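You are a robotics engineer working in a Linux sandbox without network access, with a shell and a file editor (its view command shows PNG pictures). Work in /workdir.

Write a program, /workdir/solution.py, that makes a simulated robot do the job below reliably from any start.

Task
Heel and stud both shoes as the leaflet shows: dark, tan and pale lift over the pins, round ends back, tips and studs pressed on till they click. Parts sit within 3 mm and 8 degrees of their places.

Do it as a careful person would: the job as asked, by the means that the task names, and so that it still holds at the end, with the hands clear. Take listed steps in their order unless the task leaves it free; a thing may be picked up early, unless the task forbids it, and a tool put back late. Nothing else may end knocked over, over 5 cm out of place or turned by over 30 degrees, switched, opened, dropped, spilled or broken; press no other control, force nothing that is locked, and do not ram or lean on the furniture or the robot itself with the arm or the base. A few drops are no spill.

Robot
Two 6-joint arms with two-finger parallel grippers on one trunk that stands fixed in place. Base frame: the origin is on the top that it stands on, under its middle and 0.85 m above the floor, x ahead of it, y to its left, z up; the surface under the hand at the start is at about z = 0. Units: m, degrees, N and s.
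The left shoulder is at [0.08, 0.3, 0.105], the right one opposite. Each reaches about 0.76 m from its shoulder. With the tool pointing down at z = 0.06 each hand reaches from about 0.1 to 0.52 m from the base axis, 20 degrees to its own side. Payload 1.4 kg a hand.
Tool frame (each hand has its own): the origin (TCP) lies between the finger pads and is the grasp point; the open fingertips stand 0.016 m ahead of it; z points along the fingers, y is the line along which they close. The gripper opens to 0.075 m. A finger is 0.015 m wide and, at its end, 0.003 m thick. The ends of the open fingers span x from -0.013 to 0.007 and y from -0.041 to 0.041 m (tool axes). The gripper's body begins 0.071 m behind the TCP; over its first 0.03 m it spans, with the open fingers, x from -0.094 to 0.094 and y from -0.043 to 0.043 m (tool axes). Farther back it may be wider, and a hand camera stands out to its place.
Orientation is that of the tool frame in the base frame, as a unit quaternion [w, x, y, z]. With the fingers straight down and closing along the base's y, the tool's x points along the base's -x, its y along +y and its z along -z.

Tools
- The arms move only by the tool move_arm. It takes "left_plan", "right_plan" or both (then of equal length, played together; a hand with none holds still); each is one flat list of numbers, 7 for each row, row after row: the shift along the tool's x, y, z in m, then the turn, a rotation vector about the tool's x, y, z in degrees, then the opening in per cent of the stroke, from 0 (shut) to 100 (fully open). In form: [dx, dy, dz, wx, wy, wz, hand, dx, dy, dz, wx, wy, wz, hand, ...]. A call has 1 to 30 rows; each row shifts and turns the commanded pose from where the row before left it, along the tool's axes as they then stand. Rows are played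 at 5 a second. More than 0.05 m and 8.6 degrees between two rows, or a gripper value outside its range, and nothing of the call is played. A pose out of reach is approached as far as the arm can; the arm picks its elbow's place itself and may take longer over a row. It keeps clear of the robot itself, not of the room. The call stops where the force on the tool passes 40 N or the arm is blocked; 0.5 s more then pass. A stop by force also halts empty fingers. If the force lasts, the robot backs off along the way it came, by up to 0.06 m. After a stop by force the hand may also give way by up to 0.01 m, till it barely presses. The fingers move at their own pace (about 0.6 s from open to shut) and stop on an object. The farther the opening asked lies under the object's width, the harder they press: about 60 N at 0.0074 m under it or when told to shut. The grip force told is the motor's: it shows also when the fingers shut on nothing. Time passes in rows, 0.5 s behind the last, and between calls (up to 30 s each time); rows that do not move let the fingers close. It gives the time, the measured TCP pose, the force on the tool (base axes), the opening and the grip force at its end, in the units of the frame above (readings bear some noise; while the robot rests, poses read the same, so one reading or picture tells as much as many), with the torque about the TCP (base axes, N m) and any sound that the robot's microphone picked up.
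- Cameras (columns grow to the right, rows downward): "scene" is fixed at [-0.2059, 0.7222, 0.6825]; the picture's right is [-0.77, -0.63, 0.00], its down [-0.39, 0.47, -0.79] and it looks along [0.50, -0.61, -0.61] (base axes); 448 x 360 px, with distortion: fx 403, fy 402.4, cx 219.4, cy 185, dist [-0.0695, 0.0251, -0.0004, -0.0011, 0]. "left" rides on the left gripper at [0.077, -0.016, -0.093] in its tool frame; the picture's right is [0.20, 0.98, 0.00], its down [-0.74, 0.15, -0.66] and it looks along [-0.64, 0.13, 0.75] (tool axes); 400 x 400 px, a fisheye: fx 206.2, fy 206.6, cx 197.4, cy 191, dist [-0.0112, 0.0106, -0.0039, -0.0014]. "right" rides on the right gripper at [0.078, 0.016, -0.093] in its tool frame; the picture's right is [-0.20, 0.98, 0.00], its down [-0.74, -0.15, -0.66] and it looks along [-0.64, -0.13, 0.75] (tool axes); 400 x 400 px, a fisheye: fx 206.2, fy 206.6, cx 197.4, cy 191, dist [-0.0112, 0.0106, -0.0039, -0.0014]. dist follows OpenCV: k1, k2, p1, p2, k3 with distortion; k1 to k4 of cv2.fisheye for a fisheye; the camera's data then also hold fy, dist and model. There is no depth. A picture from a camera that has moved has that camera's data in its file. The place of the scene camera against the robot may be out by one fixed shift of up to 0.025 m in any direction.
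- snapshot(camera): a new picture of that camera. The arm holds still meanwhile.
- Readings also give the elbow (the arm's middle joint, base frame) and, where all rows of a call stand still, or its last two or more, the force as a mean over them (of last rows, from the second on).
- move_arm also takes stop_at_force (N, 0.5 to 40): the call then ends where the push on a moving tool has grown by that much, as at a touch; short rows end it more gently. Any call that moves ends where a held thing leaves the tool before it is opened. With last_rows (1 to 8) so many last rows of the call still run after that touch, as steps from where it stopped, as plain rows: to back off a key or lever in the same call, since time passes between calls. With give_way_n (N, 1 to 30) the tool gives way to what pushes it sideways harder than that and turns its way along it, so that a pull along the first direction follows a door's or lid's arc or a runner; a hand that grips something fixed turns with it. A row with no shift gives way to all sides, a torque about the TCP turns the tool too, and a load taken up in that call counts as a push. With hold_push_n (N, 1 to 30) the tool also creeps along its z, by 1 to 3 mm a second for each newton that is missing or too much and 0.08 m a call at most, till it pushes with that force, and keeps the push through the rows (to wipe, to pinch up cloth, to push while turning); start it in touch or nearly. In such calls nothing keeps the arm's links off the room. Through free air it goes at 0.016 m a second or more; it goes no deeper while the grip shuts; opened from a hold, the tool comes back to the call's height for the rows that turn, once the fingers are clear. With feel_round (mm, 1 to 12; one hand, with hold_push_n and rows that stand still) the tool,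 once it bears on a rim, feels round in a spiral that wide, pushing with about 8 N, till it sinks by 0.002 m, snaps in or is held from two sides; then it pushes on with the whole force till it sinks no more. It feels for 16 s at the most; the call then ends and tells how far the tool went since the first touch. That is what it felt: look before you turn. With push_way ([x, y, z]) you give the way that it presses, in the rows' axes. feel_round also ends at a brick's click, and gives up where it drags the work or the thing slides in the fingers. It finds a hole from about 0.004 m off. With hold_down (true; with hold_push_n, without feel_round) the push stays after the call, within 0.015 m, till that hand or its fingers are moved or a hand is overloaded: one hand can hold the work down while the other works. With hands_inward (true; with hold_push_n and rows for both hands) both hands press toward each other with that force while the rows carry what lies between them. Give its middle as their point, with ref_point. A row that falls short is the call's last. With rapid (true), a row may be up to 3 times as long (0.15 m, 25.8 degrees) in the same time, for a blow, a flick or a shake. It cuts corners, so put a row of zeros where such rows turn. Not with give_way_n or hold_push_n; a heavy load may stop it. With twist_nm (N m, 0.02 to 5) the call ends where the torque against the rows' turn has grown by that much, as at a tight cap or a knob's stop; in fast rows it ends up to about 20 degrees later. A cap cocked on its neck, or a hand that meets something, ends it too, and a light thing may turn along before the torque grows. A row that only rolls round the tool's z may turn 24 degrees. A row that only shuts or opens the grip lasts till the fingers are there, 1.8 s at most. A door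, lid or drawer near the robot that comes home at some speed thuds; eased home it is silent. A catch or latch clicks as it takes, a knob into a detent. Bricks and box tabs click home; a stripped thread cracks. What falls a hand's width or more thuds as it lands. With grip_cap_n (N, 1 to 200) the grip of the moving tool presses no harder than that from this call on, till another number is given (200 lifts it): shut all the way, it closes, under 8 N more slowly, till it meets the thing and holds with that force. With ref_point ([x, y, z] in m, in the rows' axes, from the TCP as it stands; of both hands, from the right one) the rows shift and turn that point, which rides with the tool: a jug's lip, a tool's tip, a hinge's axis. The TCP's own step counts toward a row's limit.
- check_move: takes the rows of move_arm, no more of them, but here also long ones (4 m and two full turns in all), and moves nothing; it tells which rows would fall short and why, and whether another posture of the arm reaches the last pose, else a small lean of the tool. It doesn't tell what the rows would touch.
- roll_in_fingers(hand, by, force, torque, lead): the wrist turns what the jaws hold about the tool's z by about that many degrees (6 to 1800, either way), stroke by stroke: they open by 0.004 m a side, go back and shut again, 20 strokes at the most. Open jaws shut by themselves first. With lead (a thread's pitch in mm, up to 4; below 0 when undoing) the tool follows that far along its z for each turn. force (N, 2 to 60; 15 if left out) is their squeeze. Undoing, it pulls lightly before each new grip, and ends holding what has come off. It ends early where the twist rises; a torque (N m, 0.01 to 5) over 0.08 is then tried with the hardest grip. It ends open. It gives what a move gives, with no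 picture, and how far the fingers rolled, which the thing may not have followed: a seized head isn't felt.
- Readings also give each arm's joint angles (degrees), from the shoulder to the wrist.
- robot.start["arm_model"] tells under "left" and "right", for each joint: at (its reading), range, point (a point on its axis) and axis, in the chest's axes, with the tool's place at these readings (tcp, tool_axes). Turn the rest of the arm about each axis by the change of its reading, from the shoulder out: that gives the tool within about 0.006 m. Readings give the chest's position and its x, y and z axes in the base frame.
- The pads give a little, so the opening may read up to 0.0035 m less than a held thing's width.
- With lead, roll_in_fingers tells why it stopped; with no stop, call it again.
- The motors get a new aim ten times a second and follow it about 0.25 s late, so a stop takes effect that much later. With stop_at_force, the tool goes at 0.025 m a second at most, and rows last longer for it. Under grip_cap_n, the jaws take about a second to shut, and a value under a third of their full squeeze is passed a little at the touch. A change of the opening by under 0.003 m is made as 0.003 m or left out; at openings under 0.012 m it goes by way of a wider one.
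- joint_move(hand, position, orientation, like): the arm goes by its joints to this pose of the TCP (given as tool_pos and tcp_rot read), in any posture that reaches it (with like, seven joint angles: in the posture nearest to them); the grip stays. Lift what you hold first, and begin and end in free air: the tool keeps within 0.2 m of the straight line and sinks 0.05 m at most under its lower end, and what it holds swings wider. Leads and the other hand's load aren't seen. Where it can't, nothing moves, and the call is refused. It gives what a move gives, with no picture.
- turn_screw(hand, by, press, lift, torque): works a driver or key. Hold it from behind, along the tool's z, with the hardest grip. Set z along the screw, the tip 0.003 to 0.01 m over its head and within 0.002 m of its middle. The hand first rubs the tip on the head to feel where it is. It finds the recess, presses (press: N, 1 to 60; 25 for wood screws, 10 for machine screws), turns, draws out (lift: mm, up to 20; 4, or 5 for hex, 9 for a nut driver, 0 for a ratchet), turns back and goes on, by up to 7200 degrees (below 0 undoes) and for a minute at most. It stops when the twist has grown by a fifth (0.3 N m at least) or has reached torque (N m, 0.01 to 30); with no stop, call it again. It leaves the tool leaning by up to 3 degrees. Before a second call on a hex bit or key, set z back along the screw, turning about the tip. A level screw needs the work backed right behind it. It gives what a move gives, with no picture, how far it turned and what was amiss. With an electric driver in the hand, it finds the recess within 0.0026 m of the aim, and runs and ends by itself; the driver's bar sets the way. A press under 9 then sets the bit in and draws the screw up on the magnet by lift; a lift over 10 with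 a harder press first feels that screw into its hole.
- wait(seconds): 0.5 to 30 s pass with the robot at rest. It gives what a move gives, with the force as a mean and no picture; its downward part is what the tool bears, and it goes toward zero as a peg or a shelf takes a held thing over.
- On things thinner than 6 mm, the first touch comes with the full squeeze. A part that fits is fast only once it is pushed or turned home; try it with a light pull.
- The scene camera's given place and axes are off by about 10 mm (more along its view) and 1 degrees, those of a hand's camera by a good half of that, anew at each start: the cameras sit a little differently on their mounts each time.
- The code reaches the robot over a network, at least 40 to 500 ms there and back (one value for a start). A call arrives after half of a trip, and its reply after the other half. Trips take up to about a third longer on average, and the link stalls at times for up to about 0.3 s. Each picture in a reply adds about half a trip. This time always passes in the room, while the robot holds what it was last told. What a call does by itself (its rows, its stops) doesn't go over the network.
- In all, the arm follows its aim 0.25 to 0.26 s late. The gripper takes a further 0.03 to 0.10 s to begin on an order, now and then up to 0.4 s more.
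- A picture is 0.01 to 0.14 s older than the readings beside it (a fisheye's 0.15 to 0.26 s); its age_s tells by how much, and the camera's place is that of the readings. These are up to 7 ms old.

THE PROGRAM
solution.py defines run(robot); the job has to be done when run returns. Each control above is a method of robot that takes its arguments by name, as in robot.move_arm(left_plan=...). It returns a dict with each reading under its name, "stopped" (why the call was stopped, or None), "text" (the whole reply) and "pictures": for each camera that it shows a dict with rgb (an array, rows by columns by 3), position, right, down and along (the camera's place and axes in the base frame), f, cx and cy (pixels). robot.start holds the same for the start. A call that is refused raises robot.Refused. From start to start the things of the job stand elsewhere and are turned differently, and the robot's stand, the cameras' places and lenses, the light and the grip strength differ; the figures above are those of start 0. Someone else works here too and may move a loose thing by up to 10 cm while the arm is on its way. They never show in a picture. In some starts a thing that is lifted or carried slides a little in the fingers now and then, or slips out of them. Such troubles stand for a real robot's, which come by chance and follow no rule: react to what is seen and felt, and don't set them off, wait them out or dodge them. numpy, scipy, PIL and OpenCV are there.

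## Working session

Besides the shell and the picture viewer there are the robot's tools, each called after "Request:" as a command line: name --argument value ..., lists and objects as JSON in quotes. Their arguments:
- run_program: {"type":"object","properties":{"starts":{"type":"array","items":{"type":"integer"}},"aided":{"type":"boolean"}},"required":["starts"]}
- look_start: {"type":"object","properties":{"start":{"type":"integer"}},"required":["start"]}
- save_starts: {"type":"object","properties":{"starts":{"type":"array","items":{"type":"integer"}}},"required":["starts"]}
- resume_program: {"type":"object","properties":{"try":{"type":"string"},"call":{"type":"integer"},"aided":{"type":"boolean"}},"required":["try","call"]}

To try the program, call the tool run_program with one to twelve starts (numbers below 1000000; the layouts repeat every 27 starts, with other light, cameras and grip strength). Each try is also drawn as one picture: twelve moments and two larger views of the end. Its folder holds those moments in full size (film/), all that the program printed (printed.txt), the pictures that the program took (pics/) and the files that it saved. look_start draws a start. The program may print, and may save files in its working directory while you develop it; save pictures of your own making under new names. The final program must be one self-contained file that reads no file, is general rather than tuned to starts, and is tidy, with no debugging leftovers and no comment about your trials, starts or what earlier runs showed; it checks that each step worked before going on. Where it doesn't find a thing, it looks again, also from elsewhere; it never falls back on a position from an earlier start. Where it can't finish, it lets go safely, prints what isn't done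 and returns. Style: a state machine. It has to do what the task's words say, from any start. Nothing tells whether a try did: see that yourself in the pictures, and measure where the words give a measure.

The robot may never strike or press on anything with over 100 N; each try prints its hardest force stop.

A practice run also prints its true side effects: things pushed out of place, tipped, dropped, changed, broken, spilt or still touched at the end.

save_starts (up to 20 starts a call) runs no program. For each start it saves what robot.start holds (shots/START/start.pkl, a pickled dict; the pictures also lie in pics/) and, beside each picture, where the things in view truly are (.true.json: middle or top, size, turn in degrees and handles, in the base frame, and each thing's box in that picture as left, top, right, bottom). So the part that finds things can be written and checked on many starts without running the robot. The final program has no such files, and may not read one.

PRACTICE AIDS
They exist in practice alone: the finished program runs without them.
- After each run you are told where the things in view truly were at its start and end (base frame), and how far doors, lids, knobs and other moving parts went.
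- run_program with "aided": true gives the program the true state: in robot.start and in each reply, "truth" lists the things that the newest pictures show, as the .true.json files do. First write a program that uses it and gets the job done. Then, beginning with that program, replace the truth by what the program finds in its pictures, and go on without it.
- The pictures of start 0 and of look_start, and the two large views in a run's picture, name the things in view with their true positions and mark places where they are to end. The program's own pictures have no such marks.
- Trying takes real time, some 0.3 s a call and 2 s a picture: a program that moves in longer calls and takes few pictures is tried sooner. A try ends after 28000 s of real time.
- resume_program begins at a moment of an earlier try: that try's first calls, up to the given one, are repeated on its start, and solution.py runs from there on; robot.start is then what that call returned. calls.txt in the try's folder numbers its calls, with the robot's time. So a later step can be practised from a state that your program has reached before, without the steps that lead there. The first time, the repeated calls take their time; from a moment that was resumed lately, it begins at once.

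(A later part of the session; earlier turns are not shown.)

```bash
cd /workdir && cat src/j_work.py
```

```text
# ---------------------------------------------------------------------------- handling the parts

class Work:
    """What an arm does with its parts.  `held` is the pose in the tool's frame of the part in its fingers."""
    REGRIP, HARD = 30, 400

    def __init__(self, bench):
        self.bench, self.arm, self.jack, self.belief = bench, bench.arm, bench.jack, bench.arm.belief
        self.sign = self.arm.chain.sign
        self.part = self.held = self.tracked = self.place = None
        self.levels = {14}

    def pose(self, p, heading, lean):
        """A tool pose given for the left arm, mirrored for the right one."""
        return tool_pose(np.multiply(p, [1, self.sign, 1]), heading * self.sign, lean)

    def prepare(self, place):
        self.place = place

    @property
    def target(self):
        """The pose in the room that the next part is to have."""
        return self.belief.thing(Belief.JACK) @ self.place

    def sight(self, slot, shape, view, share, free=None):
        """Fit a shape where it is expected, and learn from the fit if it is a good one."""
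        arm = self.arm
        fit = Sighting(view, shape, *self.belief.expect(slot, arm.q, arm.way), free)
        good = fit.share > share and fit.count >= 12 and fit.surprise < 6
        if good:
            self.belief.learn(slot, arm.q, arm.way, fit.Z, fit.information, fit.pull)
            view.pose = arm.camera
        return good

    def see_jack(self, view):
        free = view.free
        if self.held is not None:
            free = free & ~view.cover(apply(inv(self.belief.mount()) @ self.held, self.part.shape.corners), 4)
        for _ in range(2):
            if self.sight(Belief.JACK, self.jack, view, 0.55, free):
                self.bench.to_jack = inv(self.belief.thing(Belief.JACK))
                return True
            self.belief.loosen(Belief.JACK, [4, 4, 0, 0, 0, 1])
        return False

    def find_jack(self, view):
        guess = pose(p=[255, 30, 0])
        for T in placings(view, self.jack, [moved(guess, [0, 0, 0, 0, 0, yaw]) for yaw in range(-20, 21, 4)],
                          square(108, 4), 3.0)[:4]:
            self.belief.place(Belief.JACK, T, [15, 15, 0.1, 0.05, 0.05, 4])
            if self.sight(Belief.JACK, self.jack, view, 0.65):
                self.bench.to_jack = inv(self.belief.thing(Belief.JACK))
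                return True
        return False

    def loose_parts(self, view):
        """The parts that a picture shows at the levels where some may lie, without those that are fitted."""
        to_jack, eye = self.bench.to_jack, view.pose[:3, 3]
        for level in self.levels:
            for part in self.detect(TopView(view, level)):
                at = apply(to_jack, part.middle[None])
                fitted = [length(T[:2, 3] - at[0, :2]) < shape.radius + 3 for shape, T in self.jack.fitted
                          if shape is part.shape]
                if not (self.jack.distance(at, False)[0] > 45 or any(fitted) if part.on_shoe
                        else self.jack.hides(at, apply(to_jack, eye), 20)[0]):
                    yield part

    def take_stock(self, view):
        """Bring the list of loose parts up to date with a picture."""
        bench, eye = self.bench, view.pose[:3, 3]
        missed = [part for part in bench.parts if part.shape in self.SHAPES]
        for new in self.loose_parts(view):
            if any(new.overlaps(other) for other in bench.parts if other not in missed):
                continue
            apart = [length(np.cross(old.middle - eye, unit(new.middle - eye))) + 99 * (old.shape is not new.shape)
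                     for old in missed]
            if min(apart, default=99) < 0.4 * new.shape.radius + 10:
                old = missed.pop(int(np.argmin(apart)))
                old.seen, old.plain = min(old.seen + 1, 3), old.plain or new.plain
                self.merge(old, new, view)
            else:
                bench.parts.append(new)
        for part in missed:
            around = part.middle + (part.shape.radius + 8) * CIRCLE
            if any(part.overlaps(other) for other in bench.parts if other not in missed):
                part.seen = 0
            elif view.at(around)[1].all() and unit(eye - part.middle)[2] > 0.7:
                part.seen -= 1
        bench.parts = [part for part in bench.parts if part.seen > 0]

    def track(self, part):
        """Let the filter follow this part."""
        if part is self.tracked and length(self.belief.thing(Belief.PART)[:3, 3] - part.T[:3, 3]) < 3:
            self.belief.loosen(Belief.PART, [1, 1, 0.5, 1, 1, 1])
        else:
            self.belief.place(Belief.PART, part.T, [5, 5, 5, 3, 3, 4])
        self.tracked = part

    def settle(self, part):
        """Use what is known of the height at which a part rests."""

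    @staticmethod
    def leeway(part):
        """How far above their aim the fingers may stop and still get a good grip."""
        return 2.5 if part.shape is STUD and part.T[2, 2] > 0.5 else 4.5

    def lay(self, part, settled):
        """List the part that the fingers have just let go."""
        part.T, part.seen, part.bad_grips, self.held = settled, 3, [], None
        self.bench.enter(part)

    def grip_cost(self, part, grip):
        T, held = self.grip_pose(part, grip)
        opening, floor = self.opening(part.shape, held), self.bottom(part.shape, part.T) + 6
        cost = self.bench.cost(T, opening, part, floor)
        if cost < np.inf:
            cost += 3 * self.bench.cost(shifted(T, 50 * UP), opening, part)
        likeness = [abs(wrapped(grip[0] - bad[0])) / 2 + abs(grip[1] - bad[1]) for bad in part.bad_grips]
        return cost + sum(max(25 - gap, 0) for gap in likeness)

    def plan(self, part, thorough=True):
        """Yield the grips of a part with what each costs till the part can be fitted, the cheapest first."""
        grips, onward = dict(self.grips(part)), {}
        helds = {grip: self.grip_pose(part, grip)[1] for grip in grips}
        queue = sorted((extra + self.REGRIP * (not self.ready(helds[grip])), 0, grip) for grip, extra in grips.items())
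        while queue and queue[0][0] < self.HARD:
            cost, stage, grip = heapq.heappop(queue)
            held = helds[grip]
            if stage == 0:
                heapq.heappush(queue, (cost + self.grip_cost(part, grip), 1, grip))
            elif stage == 1 and not self.ready(held):
                key = tuple(np.round(self.grip_key(held)))
                if key not in onward:
                    ways = self.ways_down(part, held) if thorough else [(self.stages(held) * self.REGRIP,)]
                    onward[key] = ways[0][0] if ways else np.inf
                heapq.heappush(queue, (cost + onward[key], 2, grip))
            else:
                yield cost, grip

    def ways_down(self, part, held):
        """Cost, tool pose and resulting pose for each way to lay a held part down, the best first."""
        ways, opening = [], self.opening(part.shape, held)
        rim = apply(held, part.shape.rim[::5])
        for spot in self.bench.spots(part):
            radial = bearing(spot - self.arm.chain.base)
            for released, settled, grips, extra in self.lay_downs(part.shape, held, spot, radial):
                T = released @ inv(held)
                cost = extra + self.bench.cost(T, opening, part, spot[2] + 6, rim) + length(spot - part.middle) / 40
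                if cost < self.HARD:
                    retakes = (self.grip_pose(Part(part.shape, settled), grip)[0] for grip in grips)
                    cost += min(self.bench.cost(retake, opening, part, spot[2] + 6) for retake in retakes)
                    ways.append((cost, T, settled))
        return sorted((way for way in ways if way[0] < self.HARD), key=lambda way: way[0])

    def load(self):
        return [] if self.held is None else apply(self.held, self.part.shape.corners[::6])

    def grips_part(self):
        """Whether the fingers stand as far apart as the held part is wide."""
        return self.least_width() - 6 < self.arm.opening < self.width(self.part.shape, self.held) + 4

    @staticmethod
    def width(shape, held):
        return np.ptp(apply(held, shape.corners)[:, 1])

    def opening(self, shape, held):
        return min(self.width(shape, held) + 17, Hand.STROKE)

    @staticmethod
    def bottom(shape, T):
        points = np.vstack([shape.corners, STEM_END]) if shape is STUD else shape.corners
        return apply(T, points)[:, 2].min()

    def check(self):
        """Look at the held part and the shoes.  False if the part is gone or has turned too far to be fitted."""
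        view = self.arm.look()
        if not self.measure(view):
            return False
        self.see_jack(view)
        return self.ready(self.held, 5)

    def servo(self, aim, near_enough):
        """Bring the held part to aim(), a pose in the room, looking after each move."""
        for _ in range(4):
            self.arm.steer(aim() @ inv(self.held), 4)
            if not self.check():
                return False
            if near_enough(difference(self.arm.tool @ self.held, aim())):
                break
        return True


class HeelWork(Work):
    """The lifts and tips: gripped lengthwise, and slid onto the pins from the arm's own side."""
    SHAPES, SQUEEZE, MISS = HEELS, 30, (1.6, 1.6)

    @staticmethod
    def detect(top):
        return [Part(shape, T) for shape, T in top.heels()]

    @staticmethod
    def merge(old, new, view):
        if length(new.middle - view.pose[:3, 3]) < 280 or length(new.middle - old.middle) > 12:
            old.T = new.T

    def locate(self, part, view):
        if not self.sight(Belief.PART, part.shape, view, 0.6):
            return False
        part.T = self.belief.thing(Belief.PART)
        return part.shape in (heel_kinds(view, part.T) or HEELS)

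    @staticmethod
    def grips(part):
        """Headings and leans of the hand, each with a cost.  Skew grips serve to get a part out of a corner."""
        leans = (20, 0), (27, 3), (10, 4), (0, 12), (-12, 20), (-22, 28), (-31, 36)
        return [((heading + skew, lean), extra + (40 + abs(skew)) * (skew != 0))
                for heading, skew, (lean, extra) in product((-90, 0, 90, 180), range(-30, 31, 15), leans)]

    @staticmethod
    def grip_pose(part, grip):
        """The tool's pose for a grip, and the part's pose in the tool's frame."""
        (heading, lean), shape, T = grip, part.shape, part.T
        if angle(T[:3, 2], UP) < 5:
            T = pose(rot(UP * bearing(T[:3, 0])), T[:3, 3])
        pinch = Hand.pinch(lean, 2.4 if shape is TIP else 3.3)
        held = inv(tool_pose(shape.middle if abs(wrapped(2 * heading)) > 90 else 6 * X, heading, lean, pinch))
        across = apply(held, shape.corners)[:, 1]
        held[1, 3] -= (across.min() + across.max()) / 2
        return T @ inv(held), held

    def ready(self, held, slack=0):
        return self.sign * held[1, 0] > 0.98 and 2 - slack < np.arcsin(-held[0, 2]) / RAD < 32 + slack

    def least_width(self):
        return np.ptp(self.part.shape.corners[:, :2], axis=0).min()

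    @staticmethod
    def grip_key(held):
        return np.r_[2 * held[1, :2], 5 * held[0, 2]]

    @staticmethod
    def stages(held):
        return 0.3

    def lay_downs(self, shape, held, spot, radial):
        for yaw in radial + 90 * self.sign + np.arange(-90, 91, 15):
            T = pose(rot(UP * yaw), spot + UP * shape.height / 2 - rot(UP * yaw) @ shape.middle)
            yield T, T, [(-90 * self.sign, 20)], 0

    def measure(self, view):
        """Find the held part in a picture: first where it was, then as if it had slid."""
        to_camera = inv(self.belief.mount())
        turn = np.kron(np.eye(2), to_camera[:3, :3])
        fits = []
        for spread in ([0.6, 0.4, 0.6, 0.5, 1.2, 0.5], [4, 1, 4, 2, 8, 2]):
            covariance = turn @ np.diag(np.square(spread)) @ turn.T
            fits.append(Sighting(view, self.part.shape, to_camera @ self.held, covariance))
        fit = max(fits, key=lambda fit: fit.share + 0.1 * fit.holes + 0.08 * (fit is fits[0]))
        if fit.share > 0.6:
            self.held = inv(to_camera) @ fit.Z
        return self.grips_part()

    @property
    def on_pins(self):
        """How far above its place the part stands when it rests on the pins' ends."""
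        return Jack.PIN_TOP + self.part.shape.height / 2 - self.place[2, 3]

    @property
    def above(self):
        return (self.arm.tool @ self.held - self.target)[2, 3]

    def hover(self, height, miss=(0, 0)):
        return shifted(self.target, [miss[1], miss[0], self.on_pins + height])

    def thread(self, miss):
        """Lower the part onto the pins, aiming off by `miss`.  True if it went on."""
        arm, tip = self.arm, self.part.shape is TIP
        if not self.servo(lambda: self.hover(4, miss),
                          lambda off: length(off[:2]) < 0.9 and abs(off[2]) < 2.5 and length(off[3:]) < 2.5):
            return False
        arm.rise(self.on_pins - self.above - (6 if tip else 9), 2.5)
        if self.above > self.on_pins - (2 if tip else 5.5):
            arm.wobble(self.held[:3, 3], 3.5, 2)
        if not tip:
            if self.above > self.on_pins - 4.5:
                return False
            arm.rise(-self.above - 3, 6)
            if self.above > 2:
                arm.wobble(self.held[:3, 3], 6, 1.5)
        if not self.check():
            return False
        off = difference(arm.tool @ self.held, self.target)
        return length(off[:2]) < 3.2 and off[2] < (3 if tip else 5) and length(off[3:]) < 8

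    def in_place(self, view):
        shape = self.part.shape
        fit = Sighting(view, shape, *in_camera(view, self.target, [1.5, 1.5, 2, 2, 2, 3]))
        off = difference(view.pose @ fit.Z, self.target)
        return shape in heel_kinds(view, view.pose @ fit.Z) and length(off[:3]) < 4 and length(off[3:]) < 8

    def tap_pose(self):
        return apply(self.target, self.part.shape.middle + UP * self.part.shape.height / 2), -90 * self.sign, 12

    def shoe_views(self):
        """Tool poses that show what lies on the heel, and the height at which it would lie."""
        return [tool_pose(self.target[:3, 3] * [1, 1, 0] + 195 * UP, -90 * self.sign, 25)], Jack.PIN_TOP + 3


class StudWork(Work):
    """The studs: gripped by the head at a slant, and dragged over the sole till the stem drops into its hole.

    A stud rests on its stem, on stem and rim, on its side or on its head: RESTS are those tilts.
    """
    SHAPES, SQUEEZE, MISS, SLANT = (STUD,), 55, (2.5, 5), 35
    RESTS = np.array([0, 42, 90, 180])
    LEANS = {0: 35, 42: -7, 90: -15, 180: -30}
    TILTS = np.arccos(-Outline.AXES[:, 2]) / RAD
    ODDNESS = np.minimum(np.abs(TILTS[:, None] - RESTS) / 1.5 + [0, 2, 2, 2], 9).min(1)
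    least_lean = 28

    def prepare(self, place):
        """Also find the least lean of the hand with which the arm reaches this hole."""
        super().prepare(place)
        hole, ahead = self.mouth()
        postures = ((lean, self.belief.joints(tool_pose(hole + 5 * UP, bearing(ahead), lean, Hand.pinch(35, 3))))
                    for lean in range(28, 42))
        self.least_lean = next((lean for lean, q in postures if q is not None and q[2] > 36), 42)

    def detect(self, top):
        parts = []
        for outline in top.studs():
            parts.append(Part(STUD, pose(p=outline.centre)))
            parts[-1].plain = outline.agreed >= 29
            self.project(parts[-1], outline)
        return parts

    def merge(self, old, new, view):
        if new.outline.toward[2] > 0.7 and old is not self.tracked:
            self.project(old, new.outline)

    def orient(self, part, outline):
        """Add an outline to what is known of where a stud's stem points, and give the weights of the axes."""
        trust = np.interp(outline.toward[2], [0.3, 0.7], [4, 18]) * np.clip((outline.agreed - 12) / 20, 0.1, 1)
        news = trust * np.tanh((outline.cost - outline.cost.min()) / trust)
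        part.outline, part.evidence = outline, np.minimum(part.evidence - np.min(part.evidence), 14) + news
        weights = Outline.weights(self.ODDNESS + part.evidence)
        stem = unit(weights @ Outline.AXES)
        tilt = angle(stem, -UP)
        rest = self.RESTS[np.abs(self.RESTS - tilt).argmin()]
        part.T = stud_pose(part.middle, self.tilted(rest if abs(rest - tilt) < 14 else tilt, bearing(stem)))
        return weights

    def project(self, part, outline):
        """Put a stud where its line of sight meets the height at which it rests."""
        centre = self.orient(part, outline) @ outline.centres
        ground = Jack.SOLE if part.on_shoe else 8 * (self.bench.ground.beside(centre)[0] < 0)
        height = part.T[2, 3] - self.bottom(STUD, part.T) + ground
        part.T[:3, 3] = centre + outline.toward * (height - centre[2]) / outline.toward[2]

    @staticmethod
    def tilted(tilt, heading):
        return compass(heading) * np.sin(tilt * RAD) - UP * np.cos(tilt * RAD)

    def lay(self, part, settled):
        turned = np.arccos(np.clip(Outline.AXES @ -settled[:3, 2], -1, 1)) / RAD
        part.evidence = (turned / 12) ** 2 * self.square(self.held)
        super().lay(part, settled)

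    def locate(self, part, view):
        arm, outline = self.arm, Outline(view, view.pose, part.middle, 7)
        if outline.agreed < 15:
            return False
        centre, information = outline.information(self.orient(part, outline), True)
        seen, turn = inv(view.pose) @ pose(p=centre), view.pose[:3, :3]
        information = turn.T @ information @ turn
        expected, covariance = self.belief.expect(Belief.PART, arm.q, arm.way)
        gap = (seen - expected)[:3, 3]
        moved_off = gap @ np.linalg.solve(covariance[:3, :3] + np.linalg.inv(information), gap) > 16
        self.belief.loosen(Belief.PART, np.r_[np.full(3, 6 if moved_off else 0.15), 0, 0, 0])
        self.belief.learn(Belief.PART, arm.q, arm.way, seen, np.pad(information, (0, 3)))
        part.T[:3, 3] = self.belief.thing(Belief.PART)[:3, 3]
        return True

    def settle(self, part):
        """Use that a stud lies on the table, on the rack's plate, in one of the rack's holes or on a sole."""
        on_plate = np.clip(-self.bench.ground.beside(part.middle)[0] / 10, -1, 1)
        heights = part.T[2, 3] - self.bottom(STUD, part.T) + Jack.SOLE * part.on_shoe + np.array([0, 8, 12, 6])
        self.belief.rest(heights, [0.7, 0.7, 0.7, 8], np.array([5, 5, 10, 6]) + on_plate * np.array([5, -5, -5, 0]))
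        part.T[:3, 3] = self.belief.thing(Belief.PART)[:3, 3]

    def grips(self, part):
        """Headings and leans of the hand, each with a cost.  Skew grips serve to get a stud out of a corner."""
        stem = -part.T[:3, 2]
        tilt = angle(stem, -UP)
        skews = {bearing(stem) + turn: abs(wrapped(2 * turn)) / 2 * np.sin(tilt * RAD) ** 2 for turn in range(0, 360, 12)}
        direct = max(self.SLANT, self.least_lean) - round(tilt)
        leans = {-30, -15, 5, 20, 35, max(direct, -30)}
        return [((heading, lean), (0.6 * skew if skew < 12.5 else 70) + (tilt < 66) * abs(lean - direct) / 4)
                for (heading, skew), lean in product(skews.items(), leans)]

    def grip_pose(self, part, grip):
        """The tool's pose for a grip, and the stud's pose in the tool's frame once the fingers have squared it."""
        heading, lean = grip
        depth = np.interp(angle(part.T[:3, 2], UP), [45, 90], [2.9, 5])
        T = tool_pose(part.middle, heading, lean, Hand.pinch(lean, depth))
        held = inv(T) @ part.T
        return T, stud_pose(held[:3, 3], unit(-held[:3, 2] * [1, not self.square(held), 1]))

    @staticmethod
    def square(held):
        """Whether the stem is about square to the line along which the fingers close."""
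        return abs(held[1, 2]) < 0.35

    def least_width(self):
        return 18 if self.square(self.held) else 10

    @staticmethod
    def slant(held):
        """The angle from the fingers to the stem, toward the camera."""
        return np.arctan2(-held[0, 2], -held[2, 2]) / RAD

    def ready(self, held, slack=0):
        return self.square(held) and self.least_lean - 5 - slack < self.slant(held) < 46 + slack

    def grip_key(self, held):
        return [self.slant(held) / 10]

    def stages(self, held):
        return 1.3 * (abs(self.slant(held)) > 95) + 0.3

    @staticmethod
    def width(shape, held):
        return 18 + 2 * abs(held[1, 2])

    def lay_downs(self, shape, held, spot, radial):
        slant = self.slant(held)
        for tilt, slack, extra in ((0, 4, 5), (42, 16, 0), (90, 24, 1.2 * self.REGRIP), (180, 20, 2.4 * self.REGRIP)):
            for side in (1, -1):
                ideal = wrapped(slant - side * tilt)
                lean = np.clip(ideal, -20, 38)
                if abs(lean - ideal) > slack or side < 0 and tilt % 180 == 0:
                    continue
                for heading in radial + np.arange(-100, 101, 25):
                    released = tool_pose(spot, heading, lean, held[:3, 3]) @ held
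                    released = shifted(released, UP * (spot[2] - self.bottom(shape, released)))
                    onward = radial + np.array([0, 70, -70]) if tilt % 180 == 0 else [heading + 90 - 90 * side]
                    settled = stud_pose(released[:3, 3], self.tilted(tilt, onward[0] + 180))
                    settled = shifted(settled, UP * (spot[2] - self.bottom(shape, settled)))
                    yield released, settled, [(way, self.LEANS[tilt]) for way in onward], extra + abs(lean - ideal) / 3

    def measure(self, view):
        """Find the held stud in a picture: first where it was, then as if it had slid."""
        if not self.square(self.held):
            return self.grips_part()
        outline, prior = Outline(view, self.belief.mount(), self.held[:3, 3], 2), np.diag([1.2, 0.6, 1.2]) ** 2
        if outline.agreed < 13:
            slid = [Outline(view, self.belief.mount(), self.held[:3, 3] + way * UP, 2) for way in (-10, -7, -4, 4)]
            slid = max(slid, key=lambda other: other.agreed)
            if slid.agreed > max(outline.agreed + 2, 10) and length(slid.plane @ (slid.centre - self.held[:3, 3])) > 3:
                outline, prior = slid, np.diag([4, 0.6, 4]) ** 2
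        if outline.agreed >= 9:
            turned = np.arccos(np.clip(Outline.AXES @ -self.held[:3, 2], -1, 1)) / RAD
            weights = Outline.weights(outline.cost + np.minimum((turned / 4) ** 2, 4 + turned / 4) + 99 * (turned > 35)
                                      + (Outline.AXES[:, 1] / 0.06) ** 2)
            centre, information = outline.information(weights, False)
            before = np.clip(self.held[:3, 3], [-20, -0.7, -20], [20, 0.7, 20])
            centre = before + np.linalg.solve(information + np.linalg.inv(prior), information @ (centre - before))
            self.held = stud_pose(centre, unit((weights @ Outline.AXES) * [1, 0, 1]))
        return self.grips_part()

    def mouth(self):
        """The mouth of the hole, and the level direction from the arm toward it."""
        hole = apply(self.target, -5 * UP)
        return hole, unit((hole - self.arm.chain.base) * [1, 1, 0])

    def hover(self, height, miss=(0, 0)):
        hole, ahead = self.mouth()
        end = hole + (5 + miss[1]) * ahead + miss[0] * np.cross(UP, ahead) + height * UP
        return tool_pose(end, bearing(ahead), min(self.slant(self.held) + 15, 52), apply(self.held, STEM_END)) @ self.held

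    def thread(self, miss):
        """Drag the tilted stem back over its hole and stand it up.  True if it went in."""
        arm, ahead = self.arm, self.mouth()[1]
        side = np.cross(UP, ahead)
        if not self.servo(lambda: self.hover(7, miss),
                          lambda off: abs(off[:3] @ side) < 1.2 and abs(off[:3] @ ahead) < 2.5 and abs(off[2]) < 5):
            return False
        end, slant = apply(self.held, STEM_END), self.slant(self.held)
        arm.rise(self.mouth()[0][2] - apply(arm.tool, end)[2] - 5, 2.5)
        T, aims = arm.chain.fk(arm.q), []
        for k in range(13):
            force = -3.5 * UP - 2 * min(1, k / 4) * ahead + 1.5 * np.cos(90 * k * RAD) * side
            aims.append(arm.pushing(arm.chain.ik(shifted(T, -k * ahead), True), end, force))
        arm.play(aims)
        T, aims = arm.chain.fk(arm.q), []
        swing = angle(arm.tool[:3, 2], -UP) - max(slant + 2, self.least_lean - 2)
        for k in range(14):
            R = rot(side * swing * np.clip((k - 2) / 10, 0, 1)) @ T[:3, :3]
            force = -6 * UP + (k < 13) * (2 * compass(60 * k) - ahead)
            aims.append(arm.pushing(arm.chain.ik(pose(R, apply(T, end) - R @ end), True), end, force))
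        arm.play(aims)
        for again in (True, False):
            if not self.check():
                return False
            off = apply(arm.tool @ self.held, STEM_END) - self.mouth()[0]
            if off[2] < -2.5 and abs(off @ side) < 2.5 and abs(off @ ahead) < 4.5:
                return True
            if not again or length(off[:2]) > 3:
                return False
            arm.wobble(end, 4, 3)

    def in_place(self, view):
        centre = self.target[:3, 3]
        outline = Outline(view, view.pose, centre, 4)
        if outline.agreed < 12:
            return False
        weights = Outline.weights(outline.cost + (self.TILTS / 6) ** 2)
        return length(np.cross(weights @ outline.centres - centre, outline.toward)) < 3

    def tap_pose(self):
        return apply(self.target, 4.5 * UP), bearing(self.mouth()[1]), max(33, self.least_lean + 2)

    def shoe_views(self):
        """Tool poses that show what lies on the soles, and the height at which it would lie."""
        middles = apply(self.belief.thing(Belief.JACK), [[45, shoe * Jack.SPAN, 210] for shoe in (1, -1)])
        return [tool_pose(p, bearing(p - self.arm.chain.base), 45) for p in middles], Jack.SOLE + 9
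```

```bash
cd /workdir && cat src/a_geometry.py src/b_chain.py src/c_view.py src/d_shapes.py
```

```text
"""Heel and stud two shoes with a two-armed robot.

The left hand stacks the lifts and tips on the pins, the right hand sets the studs.  Each arm
calibrates itself on the shoes and keeps doing so with every picture.  The job is the state
machine in the class Job.  Lengths are in mm, angles in degrees, forces in N.
"""
import heapq
from itertools import islice, product

import cv2
import numpy as np
from scipy.spatial import cKDTree
from scipy.spatial.transform import Rotation

# ---------------------------------------------------------------------------- geometry

X, Y, UP = np.eye(3)
RAD = np.pi / 180


def length(v):
    return np.linalg.norm(v, axis=-1)


def unit(v):
    return np.asarray(v, float) / (length(v)[..., None] + 1e-12)


def rot(vector):
    return cv2.Rodrigues(np.asarray(vector, float) * RAD)[0]


def rotvec(R):
    return Rotation.from_matrix(R).as_rotvec() / RAD


def pose(R=np.eye(3), p=(0, 0, 0)):
    T = np.eye(4)
    T[:3, :3], T[:3, 3] = R, p
    return T


def inv(T):
    return pose(T[:3, :3].T, -T[:3, :3].T @ T[:3, 3])


def apply(T, points):
    return np.asarray(points, float) @ T[:3, :3].T + T[:3, 3]


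def moved(T, d):
    """T shifted by d[:3] and turned about its own origin by d[3:], both in the outer axes."""
    return pose(rot(d[3:]) @ T[:3, :3], T[:3, 3] + d[:3])


def difference(A, B):
    """The d for which moved(B, d) is A."""
    return np.r_[A[:3, 3] - B[:3, 3], rotvec(A[:3, :3] @ B[:3, :3].T)]


def shifted(T, d):
    return pose(T[:3, :3], T[:3, 3] + d)


def compass(heading):
    a = np.asarray(heading, float) * RAD
    return np.stack([np.cos(a), np.sin(a), 0 * a], -1)


def bearing(v):
    return np.arctan2(v[1], v[0]) / RAD


def angle(a, b):
    return np.arccos(np.clip(unit(a) @ unit(b), -1, 1)) / RAD


def wrapped(degrees):
    return (degrees + 180) % 360 - 180


def nearest_rotation(M):
    u, _, v = np.linalg.svd(M)
    return u @ v


def tool_pose(p, heading, lean, at=(0, 0, 0)):
    """Fingers down and leaning forward toward the heading, camera behind; tool point `at` is on p."""
    R = rot(UP * heading) @ rot(Y * (180 - lean))
    return pose(R, np.asarray(p, float) - R @ np.asarray(at, float))


def box_distance(points, low, high):
    excess = np.maximum(np.asarray(low, float) - points, points - np.asarray(high, float))
    return length(np.maximum(excess, 0)) + np.minimum(excess.max(-1), 0)


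def column_distance(points, centre, radius, top):
    excess = np.stack([length(points[..., :2] - np.asarray(centre)[:2]) - radius, points[..., 2] - top], -1)
    return length(np.maximum(excess, 0)) + np.minimum(excess.max(-1), 0)


# ---------------------------------------------------------------------------- the robot's build

class Chain:
    """Kinematics of one arm."""
    UPPER, FORE, BEND, WRIST, SHOULDER = 264.0, 252.2, 13.76, 74.4, 20.0
    HAND = np.array([44.0, 0, 165.6])
    LOW = np.array([-148, -88, 2, -88, 2, -118.0])
    HIGH = np.array([173, 118, 175, 88, 178, 118.0])
    MASSES = np.array([1.05, 0.45, 0.4, 0.8])
    CARRIES = np.array([[0, 0, 0, 0], [1, 1, 1, 1], [0, 1, 1, 1], [0, 0, 1, 1], [0, 0, 0, 1], [0, 0, 0, 1]])

    def __init__(self, side):
        s = self.sign = 1.0 if side == 'left' else -1.0
        self.base = np.array([60, 300 * s, 105.0])
        axes = [[0.2026 * s, -0.7384, -0.6432], [0.9792, 0.1527 * s, 0.1332 * s], [0, -0.6569, 0.754]]
        self.camera = pose(nearest_rotation(axes), [77.42, -15.82 * s, -93.8])

    def links(self, q):
        """The tool's pose, and a point on each joint's axis with that axis."""
        s = self.sign
        plane = rot(-s * q[0] * UP)
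        shoulder = self.base + self.SHOULDER * plane[:, 0]
        elbow = shoulder + self.UPPER * plane @ rot(q[1] * Y)[:, 2]
        wrist = elbow + self.FORE * plane @ rot((q[1] + q[2] - self.BEND) * Y)[:, 2]
        pitched = plane @ rot((q[1] + q[2] + q[3]) * Y)
        knuckle = wrist + self.WRIST * pitched[:, 2]
        R = pitched @ rot(-s * (q[4] - 90) * X) @ rot(-s * q[5] * UP)
        points = np.array([self.base, shoulder, elbow, wrist, knuckle, knuckle])
        axes = np.array([-s * UP, plane[:, 1], plane[:, 1], plane[:, 1], -s * pitched[:, 0], -s * R[:, 2]])
        return pose(R, knuckle + R @ self.HAND), points, axes

    def fk(self, q):
        return self.links(q)[0]

    def ik(self, T, stretch=False):
        """Joint angles for a tool pose.  Where the arm is too short: None, or those of the stretched arm."""
        s, R = self.sign, T[:3, :3]
        w = T[:3, 3] - R @ self.HAND - self.base
        local = rot(-bearing(w) * UP) @ R
        pitch = np.arctan2(local[0, 2], local[2, 2]) % (2 * np.pi)
        side = -np.arcsin(np.clip(local[1, 2], -1, 1))
        roll = np.arctan2(local[1, 0], local[1, 1])
        r = np.hypot(w[0], w[1]) - self.SHOULDER - self.WRIST * np.sin(pitch)
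        z = w[2] - self.WRIST * np.cos(pitch)
        cosine = (r * r + z * z - self.UPPER ** 2 - self.FORE ** 2) / (2 * self.UPPER * self.FORE)
        if abs(cosine) > 1 and not stretch:
            return None
        cosine = np.clip(cosine, -1, 1)
        bend = np.arccos(cosine)
        lift = np.arctan2(r, z) - np.arctan2(self.FORE * np.sin(bend), self.UPPER + self.FORE * cosine)
        lift, bend, pitch, side, roll = np.array([lift, bend, pitch, side, roll]) / RAD
        bend += self.BEND
        return np.array([-s * bearing(w), lift, bend, pitch - lift - bend, 90 - s * side, -s * roll])

    def margin(self, q):
        return -np.inf if q is None else np.minimum(q - self.LOW, self.HIGH - q).min()

    def torques(self, q, at, force):
        """Joint torques (N m) of a force on the tool point `at`."""
        T, points, axes = self.links(q)
        return np.cross(axes, apply(T, at) - points) @ force / 1000

    def weight(self, q):
        """Joint torques (N m) of the arm's own weight."""
        T, points, axes = self.links(q)
        centres = np.vstack([points[2:5], apply(T, [-44, 0, -110])])
        rise = np.cross(axes[:, None], centres[None] - points[:, None])[..., 2]
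        return -0.00981 * (rise * self.CARRIES) @ self.MASSES


class Hand:
    """The gripper's form in the tool frame."""
    STROKE, TIP = 75.0, 15.7
    CORNERS = np.array([[7, 0, TIP], [-3.3, 0, TIP]])
    EDGE = np.array([[-38.3, 0, -29.3], [-29.6, 0, -17.3], [-21.5, 0, -5.3], [-12.3, 0, 6.7], [-3.3, 0, 15.7],
                     [7, 1.1, 15.7], [7, 3.3, 6.7], [7, 4.9, -3.3], [7, 6.7, -13.3], [7, 10.7, -23.3],
                     [7, 14.8, -33.3], [7, 19, -43.3]])
    ROOT = np.array([[7, 27, -60], [7, 0, -60], [-35, 27, -60], [-35, 13, -32], [-15, 6, -8], [-70, 0, -52],
                     [-70, 27, -60]])
    BODY = np.array([[x, y, z] for x in (8, -46, -98) for y in (-43, 0, 43) for z in (-62, -100)], float)

    @classmethod
    def fingers(cls, opening):
        finger = np.vstack([cls.EDGE, cls.ROOT]) + Y * opening / 2
        return np.array([finger, finger * [1, -1, 1]])

    @classmethod
    def balls(cls, opening, sign):
        """Centres and radii of balls that outline the hand with its camera and the room it wants."""
        centres = np.vstack([*cls.fingers(opening), cls.BODY, [[45, -8 * sign, -105], [85, -18 * sign, -103]]])
        return centres, np.clip(4.5 - 0.12 * centres[:, 2], 2.5, 10) + np.r_[np.zeros(len(centres) - 2), 10, 16]

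    @classmethod
    def pinch(cls, lean, depth):
        """The tool point that takes a part's middle when the lower finger corner is `depth` under it."""
        x = np.interp(lean, [-30, 0, 20, 35, 45], [-2, 1, 1.5, 4.4, 5])
        corner = ((cls.CORNERS[:, 0] - x) * np.sin(lean * RAD)).max()
        return np.array([x, 0, cls.TIP - (depth - corner) / np.cos(lean * RAD)])


# ---------------------------------------------------------------------------- pictures

def redness(colour):
    return (colour[..., 0] - colour[..., 1]) / (colour[..., 0] + colour[..., 1] + 10)


def tint(colour):
    """Brightness plus colourfulness: low only for what is black."""
    return colour.mean(-1) + np.ptp(colour, axis=-1)


def disc(diameter):
    return cv2.getStructuringElement(cv2.MORPH_ELLIPSE, (diameter, diameter))


def morph(image, how, diameter):
    if image.dtype == bool:
        return cv2.morphologyEx(image.view(np.uint8), how, disc(diameter)) > 0
    return cv2.morphologyEx(image, how, disc(diameter))


def depth_in(mask):
    return cv2.distanceTransform(mask.view(np.uint8), cv2.DIST_L2, cv2.DIST_MASK_PRECISE)


def peaks(image, least, apart):
    """Indices of the local maxima of an image, highest first."""
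    found = np.argwhere((image >= morph(image, cv2.MORPH_DILATE, 5)) & (image > least))
    kept = np.zeros((0, 2), int)
    for peak in found[np.argsort(-image[tuple(found.T)])]:
        if (length(kept - peak) > apart).all():
            kept = np.vstack([kept, peak])
    return kept


def level_grid(x, y, z):
    return np.stack(np.meshgrid(x, y, [z], indexing='ij'), -1)[:, :, 0].astype(float)


class View:
    """One picture of a hand camera.  `read` is the camera's pose as told, `pose` as estimated."""
    LAST_ROW = 250

    def __init__(self, picture):
        self.focal = np.array([picture['f'], picture['fy']])
        self.centre = np.array([picture['cx'], picture['cy']])
        self.lens = np.asarray(picture['dist'], float)
        axes = np.array([picture['right'], picture['down'], picture['along']]).T
        self.read = self.pose = pose(nearest_rotation(axes), np.asarray(picture['position']) * 1000)
        self.colour = cv2.GaussianBlur(np.asarray(picture['rgb'], np.float32), (0, 0), 0.6)
        self.grey = self.colour.mean(2)
        rows, columns = np.indices(self.grey.shape)
        self.open = ((np.hypot(columns - self.centre[0], rows - self.centre[1]) < self.focal[0] * 1.03)
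                     & (rows > 3) & (rows < self.LAST_ROW) & (columns > 3) & (columns < columns.max() - 3))
        self.light = np.percentile(self.grey[self.open], 75)
        self.free = self.open.copy()

    def bend(self, a):
        s, k = a * a, self.lens
        return a * (1 + s * (k[0] + s * (k[1] + s * (k[2] + s * k[3]))))

    def project(self, points):
        """Pixels of points given in the camera's frame."""
        r = np.hypot(points[..., 0], points[..., 1]) + 1e-9
        a = np.arctan2(r, points[..., 2])
        bent = self.bend(np.minimum(a, 1.45)) + np.maximum(a - 1.45, 0)
        return points[..., :2] * (bent / r)[..., None] * self.focal + self.centre

    def pixels(self, points):
        return self.project(apply(inv(self.pose), points))

    def rays(self, px):
        """Directions in the camera's frame."""
        m = (px - self.centre) / self.focal
        a = bent = length(m) + 1e-9
        for _ in range(5):
            a = a + bent - self.bend(a)
        return np.concatenate([m * (np.sin(a) / bent)[..., None], np.cos(a)[..., None]], -1)

    def sample(self, px, image=None, how=cv2.INTER_CUBIC):
        image = self.colour if image is None else image
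        flat = np.asarray(px, np.float32).reshape(-1, 2)
        if not len(flat):
            return np.zeros(px.shape[:-1] + image.shape[2:], image.dtype)
        grid = np.resize(flat, (len(flat) // 1024 + 1, 1024, 2))
        values = cv2.remap(image, grid, None, how).reshape(grid.size // 2, -1)
        return values[:len(flat)].reshape(px.shape[:-1] + image.shape[2:])

    def within(self, px, mask):
        return self.sample(px, mask.view(np.uint8), cv2.INTER_NEAREST) > 0

    def at(self, points):
        """Colours at points of the room, and whether the picture shows them."""
        px = self.pixels(points)
        return self.sample(px), self.within(px, self.free)

    def cover(self, points, margin):
        """Mask of what a convex body with these points (camera frame) hides."""
        mask = np.zeros(self.grey.shape, np.uint8)
        hull = cv2.convexHull(self.project(points).round().astype(np.int32))
        cv2.fillConvexPoly(mask, hull, 1)
        cv2.polylines(mask, [hull], True, 1, 2 * margin + 1)
        return mask > 0

    def edges(self, px, normals, reach, contrast):
        """Offset along its normal of the best edge near each pixel, and that edge's strength."""
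        t = np.arange(-reach - 3, reach + 3.1, 0.5)
        along = normals[:, ::-1] * [-1, 1]
        spread = np.array([-0.8, 0, 0.8])[:, None] * along[:, None, None]
        profile = self.sample(px[:, None, None] + t[:, None, None] * normals[:, None, None] + spread).mean(2)
        step = contrast(profile[:, 3:-7], profile[:, 7:-3], profile[:, :-10], profile[:, 10:]) / self.light
        t, middle = t[6:-6], step[:, 1:-1]
        peak = (middle >= step[:, :-2]) & (middle > step[:, 2:]) & (middle > 0.04)
        score = peak * np.sqrt(np.maximum(middle, 0)) * np.exp(-0.5 * (t / (0.8 * reach)) ** 2)
        i, k = np.arange(len(px)), score.argmax(1)
        a, b, c = step[i, k], step[i, k + 1], step[i, k + 2]
        found = score[i, k] > 0
        return t[k] + found * 0.25 * (a - c) / np.minimum(a - 2 * b + c, -1e-6), found * b

    def spot(self, rim, reach, free):
        """Offset of a dark spot from the place of its expected rim, or None."""
        middle = rim.mean(0)
        half = np.abs(rim - middle).max(0) + 2.5
        at = middle
        for grow in (reach, reach / 2, 0, 0):
            size = np.ceil(half + grow).astype(int)
            grid = np.mgrid[-size[0]:size[0] + 1, -size[1]:size[1] + 1].reshape(2, -1).T
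            radius = length(grid / (half + grow))
            window = grid[radius <= 1] + at
            seen = self.within(window, free)
            if seen.mean() < (0.6 if grow else 0.97):
                return None
            grey = self.sample(window[seen], self.grey)
            ground = np.median(grey[radius[radius <= 1][seen] > 0.7])
            dark = np.maximum(1 - grey / ground, 0)
            if dark.max() < 0.17:
                return None
            weight = np.maximum(dark - 0.35 * dark.max(), 0)
            at = weight @ window[seen] / weight.sum()
        if length(at - middle) > reach + 1 or weight[radius[radius <= 1][seen] > 0.8].sum() > 0.12 * weight.sum():
            return None
        return at - middle


# ---------------------------------------------------------------------------- shapes
# A shape gives the edge points (with their tangents and a direction toward their outer side) and the
# rims of the holes that an eye at a given place sees, and says how its edges stand out in a picture.

CIRCLE = compass(np.arange(0, 360, 30))


def along_line(nodes, spacing):
    """Evenly spread points of a polyline, with their tangents."""
    run = np.r_[0, np.cumsum(length(np.diff(nodes, axis=0)))]
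    count = int(run[-1] / spacing)
    places = (np.arange(count) + 0.5) * run[-1] / count
    before, points, after = (np.stack([np.interp(places + d, run, c) for c in nodes.T], -1) for d in (-0.5, 0, 0.5))
    return points, unit(after - before)


def brighter_outside(inner, outer, far_inner, far_outer):
    return (outer - inner).mean(-1)


class Fingers:
    HOLE_NOISE = HOLE_REACH = 0
    contrast = staticmethod(brighter_outside)

    def __init__(self, opening):
        points, tangents = along_line(Hand.EDGE + Y * opening / 2, 2.5)
        self.back = np.tile(points[:, 0] < -3, 2)
        self.points, self.tangents = (np.vstack([a, a * [1, -1, 1]]) for a in (points, tangents))
        self.outward = np.vstack([points - [-5, opening / 2 + 3, -15], (points - [-5, opening / 2 + 3, -15]) * [1, -1, 1]])

    def edges(self, eye):
        seen = ~self.back | ((self.points[:, 1] - eye[1]) * np.sign(self.points[:, 1]) > 8)
        return self.points[seen], self.tangents[seen], self.outward[seen]

    def holes(self, eye):
        return []


class Prism:
    """A part with upright sides.  Its origin is at half height, between its holes if it has any."""
    HOLE_NOISE, HOLE_REACH, BEVEL = 0.25, 5, 0.33

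    def __init__(self, name, outline, height, spacing, bores=()):
        self.name, self.height = name, height
        rim, self.tangents = along_line(np.vstack([outline, outline[:1]]), spacing)
        self.normals = np.cross(self.tangents, UP)
        self.rim = rim - self.BEVEL * self.normals
        self.low, self.high = outline.min(0), outline.max(0)
        self.middle = (self.low + self.high) / 2
        self.radius = length(outline - self.middle).max()
        self.corners = np.vstack([outline + UP * height / 2, outline - UP * height / 2])
        self.bores = [np.array([x, 0, height / 2]) + 2.75 * CIRCLE for x in bores]

    def edges(self, eye):
        facing = ((eye - self.rim) * self.normals).sum(1) > 0
        points, tangents = [], []
        for side in (1, -1):
            seen = facing != (side * eye[2] > self.height / 2)
            points.append(self.rim[seen] + side * UP * (self.height / 2 - self.BEVEL))
            tangents.append(self.tangents[seen])
        if abs(unit(eye)[2]) < 0.85:
            for ends in (np.argmin, np.argmax):
                sideways = (self.corners @ unit(np.cross(UP, eye))) / length(self.corners - eye)
                points.append(self.corners[ends(sideways)] * [1, 1, 0] + np.outer([-0.2, 0.2], UP * self.height))
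                tangents.append([UP, UP])
        points = np.vstack(points)
        return points, np.vstack(tangents), points - self.middle

    def holes(self, eye):
        return self.bores if unit(eye)[2] > 0.3 else []

    def contrast(self, inner, outer, far_inner, far_outer):
        if self in (TAN, PALE):
            step = outer - inner
            return np.abs(step.mean(-1)) + 1.5 * length(step - step.mean(-1, keepdims=True))
        return 0.75 * (tint(outer) - tint(inner)) * np.clip(4 - 5 * tint(far_inner) / (tint(far_outer) + 1), 0, 1)


def heel_shape(name, radius, height, bores=(-11.5, 11.5)):
    """Round at the back, flat toward +x."""
    arc = compass(np.linspace(90, 270, 25)) * radius
    return Prism(name, np.vstack([arc, [[28, -radius, 0], [28, radius, 0]]]) - 0.2 * X, height, 4.0, bores)


HEELS = DARK, TAN, PALE, TIP = (heel_shape('dark lift', 28.85, 10), heel_shape('tan lift', 27, 10),
                                heel_shape('pale lift', 25, 10), heel_shape('tip', 23, 8.5, ()))
STUD = Prism('stud', 9 * compass(np.arange(0, 360, 7.5)), 9, 2.3)
STEM_END = np.array([0, 0, -11.5])


class Jack:
    """The two shoes on their jack, toes toward +x, origin on the table, with what is already fitted."""
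    HOLE_NOISE, HOLE_REACH = 0.15, 0
    SPAN, SOLE, SEAT, PINS, PIN_TOP = 99.85, 135.15, 105.0, -87.0, 140.0
    HOLES = np.array([[x, side * y, 135.15] for side in (1, -1) for x, y in ((67, 18), (25, 21))])
    SEAM = np.array([
        [-117.6, 0, 97.5], [-116, 6.5, 97.5], [-113.1, 12.3, 97.5], [-109.4, 17.4, 97.3], [-104.7, 21.5, 97.3],
        [-99.6, 25, 97.4], [-93.7, 27.1, 97.5], [-87.4, 28.6, 97.5], [-80, 28.9, 97.5], [-72, 29, 97.5],
        [-64, 28.2, 97.5], [-55, 27.4, 97.4], [-48.1, 27.3, 101.2], [-40.1, 27, 106.2], [-24, 29.4, 115.6],
        [-16, 31.4, 120.2], [-4.4, 34.7, 127.4], [8, 37.7, 127.4], [15.9, 39.2, 127.3], [31.9, 41.4, 127.4],
        [48.3, 41.5, 127.4], [56.4, 40.9, 127.4], [73, 38.5, 127.4], [89.9, 33.3, 127.3], [98.7, 29.6, 127.4],
        [108, 23.3, 127.0], [116.3, 15, 127.0], [120.6, 8.5, 127.1], [122.5, 0, 127.3]])

    def __init__(self):
        points, tangents = along_line(self.SEAM, 5.0)
        halves = [(points * [1, side, 1] + Y * shoe * self.SPAN, tangents * [side, 1, side])
                  for shoe in (1, -1) for side in (1, -1)]
        self.points, self.tangents = (np.vstack(a) for a in zip(*halves))
        self.normals = unit(np.cross(UP, self.tangents))
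        self.fitted = []

    def places(self):
        """Shape and pose of each part, in the leaflet's order."""
        order = []
        for level, shape in enumerate(HEELS):
            z = self.SEAT + 10 * level + 5
            order += [(shape, pose(p=[self.PINS, shoe * self.SPAN, z])) for shoe in (1, -1)]
        for shoe in (1, -1):
            order += [(STUD, pose(p=hole + Y * shoe * self.SPAN + 5 * UP)) for hole in self.HOLES]
        return order

    def distance(self, points, fitted=True):
        """Rough distance of points from the jack, negative inside it."""
        x, z = points[..., 0], points[..., 2]
        y = np.abs(np.abs(points[..., 1]) - self.SPAN)
        along, width, height = self.SEAM.T
        beside = np.hypot(x - np.clip(x, -88, 85), y) - np.interp(np.clip(x, -88, 85), along, width) - 1
        excess = np.stack([beside, z - np.interp(x, along, height) - 8, 45 - z], -1)
        distance = length(np.maximum(excess, 0)) + np.minimum(excess.max(-1), 0)
        folded = np.stack([x, y, z], -1)
        solids = [box_distance(points, [-100, -135, -20], [45, 135, 12]), column_distance(folded, [-70, 0], 16, 60),
                  box_distance(folded, [self.PINS - 14, -2.5, 90], [self.PINS + 14, 2.5, self.PIN_TOP])]
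        for shape, T in self.fitted if fitted else ():
            solids.append(column_distance(points, T[:3, 3], shape.high[1], T[2, 3] + shape.height / 2))
        return np.minimum(distance, np.min(solids, 0))

    def hides(self, points, eye, skip):
        """Whether the jack stands between the eye and each point, farther than `skip` from the point."""
        ways = eye - points
        steps = np.linspace(0, 1, 14)[:, None, None] * (length(ways)[:, None] - skip) + skip
        return (self.distance(points + unit(ways) * steps, False) < 0).any(0)

    def edges(self, eye):
        seen = (unit(eye - self.points) * self.normals).sum(1) > 0.22
        seen[seen] = ~self.hides(self.points[seen], eye, 30)
        return self.points[seen], self.tangents[seen], np.tile(UP, (seen.sum(), 1))

    def holes(self, eye):
        centres = [hole + Y * shoe * self.SPAN for shoe in (1, -1) for hole in self.HOLES]
        return [c + 3.1 * CIRCLE for c in centres if unit(eye - c)[2] > 0.1 and length(eye - c) < 330
                and all(length(c - T[:3, 3]) > 10 for _, T in self.fitted)]

    @staticmethod
    def contrast(inner, outer, far_inner, far_outer):
        red = np.clip((redness(far_inner) - 0.24) / 0.08, 0, 1)
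        tan = np.clip((0.36 - redness(far_outer)) / 0.08, 0, 1) * (redness(far_outer) > 0.05)
        return (outer[..., 1] - inner[..., 1]) * red * tan
```

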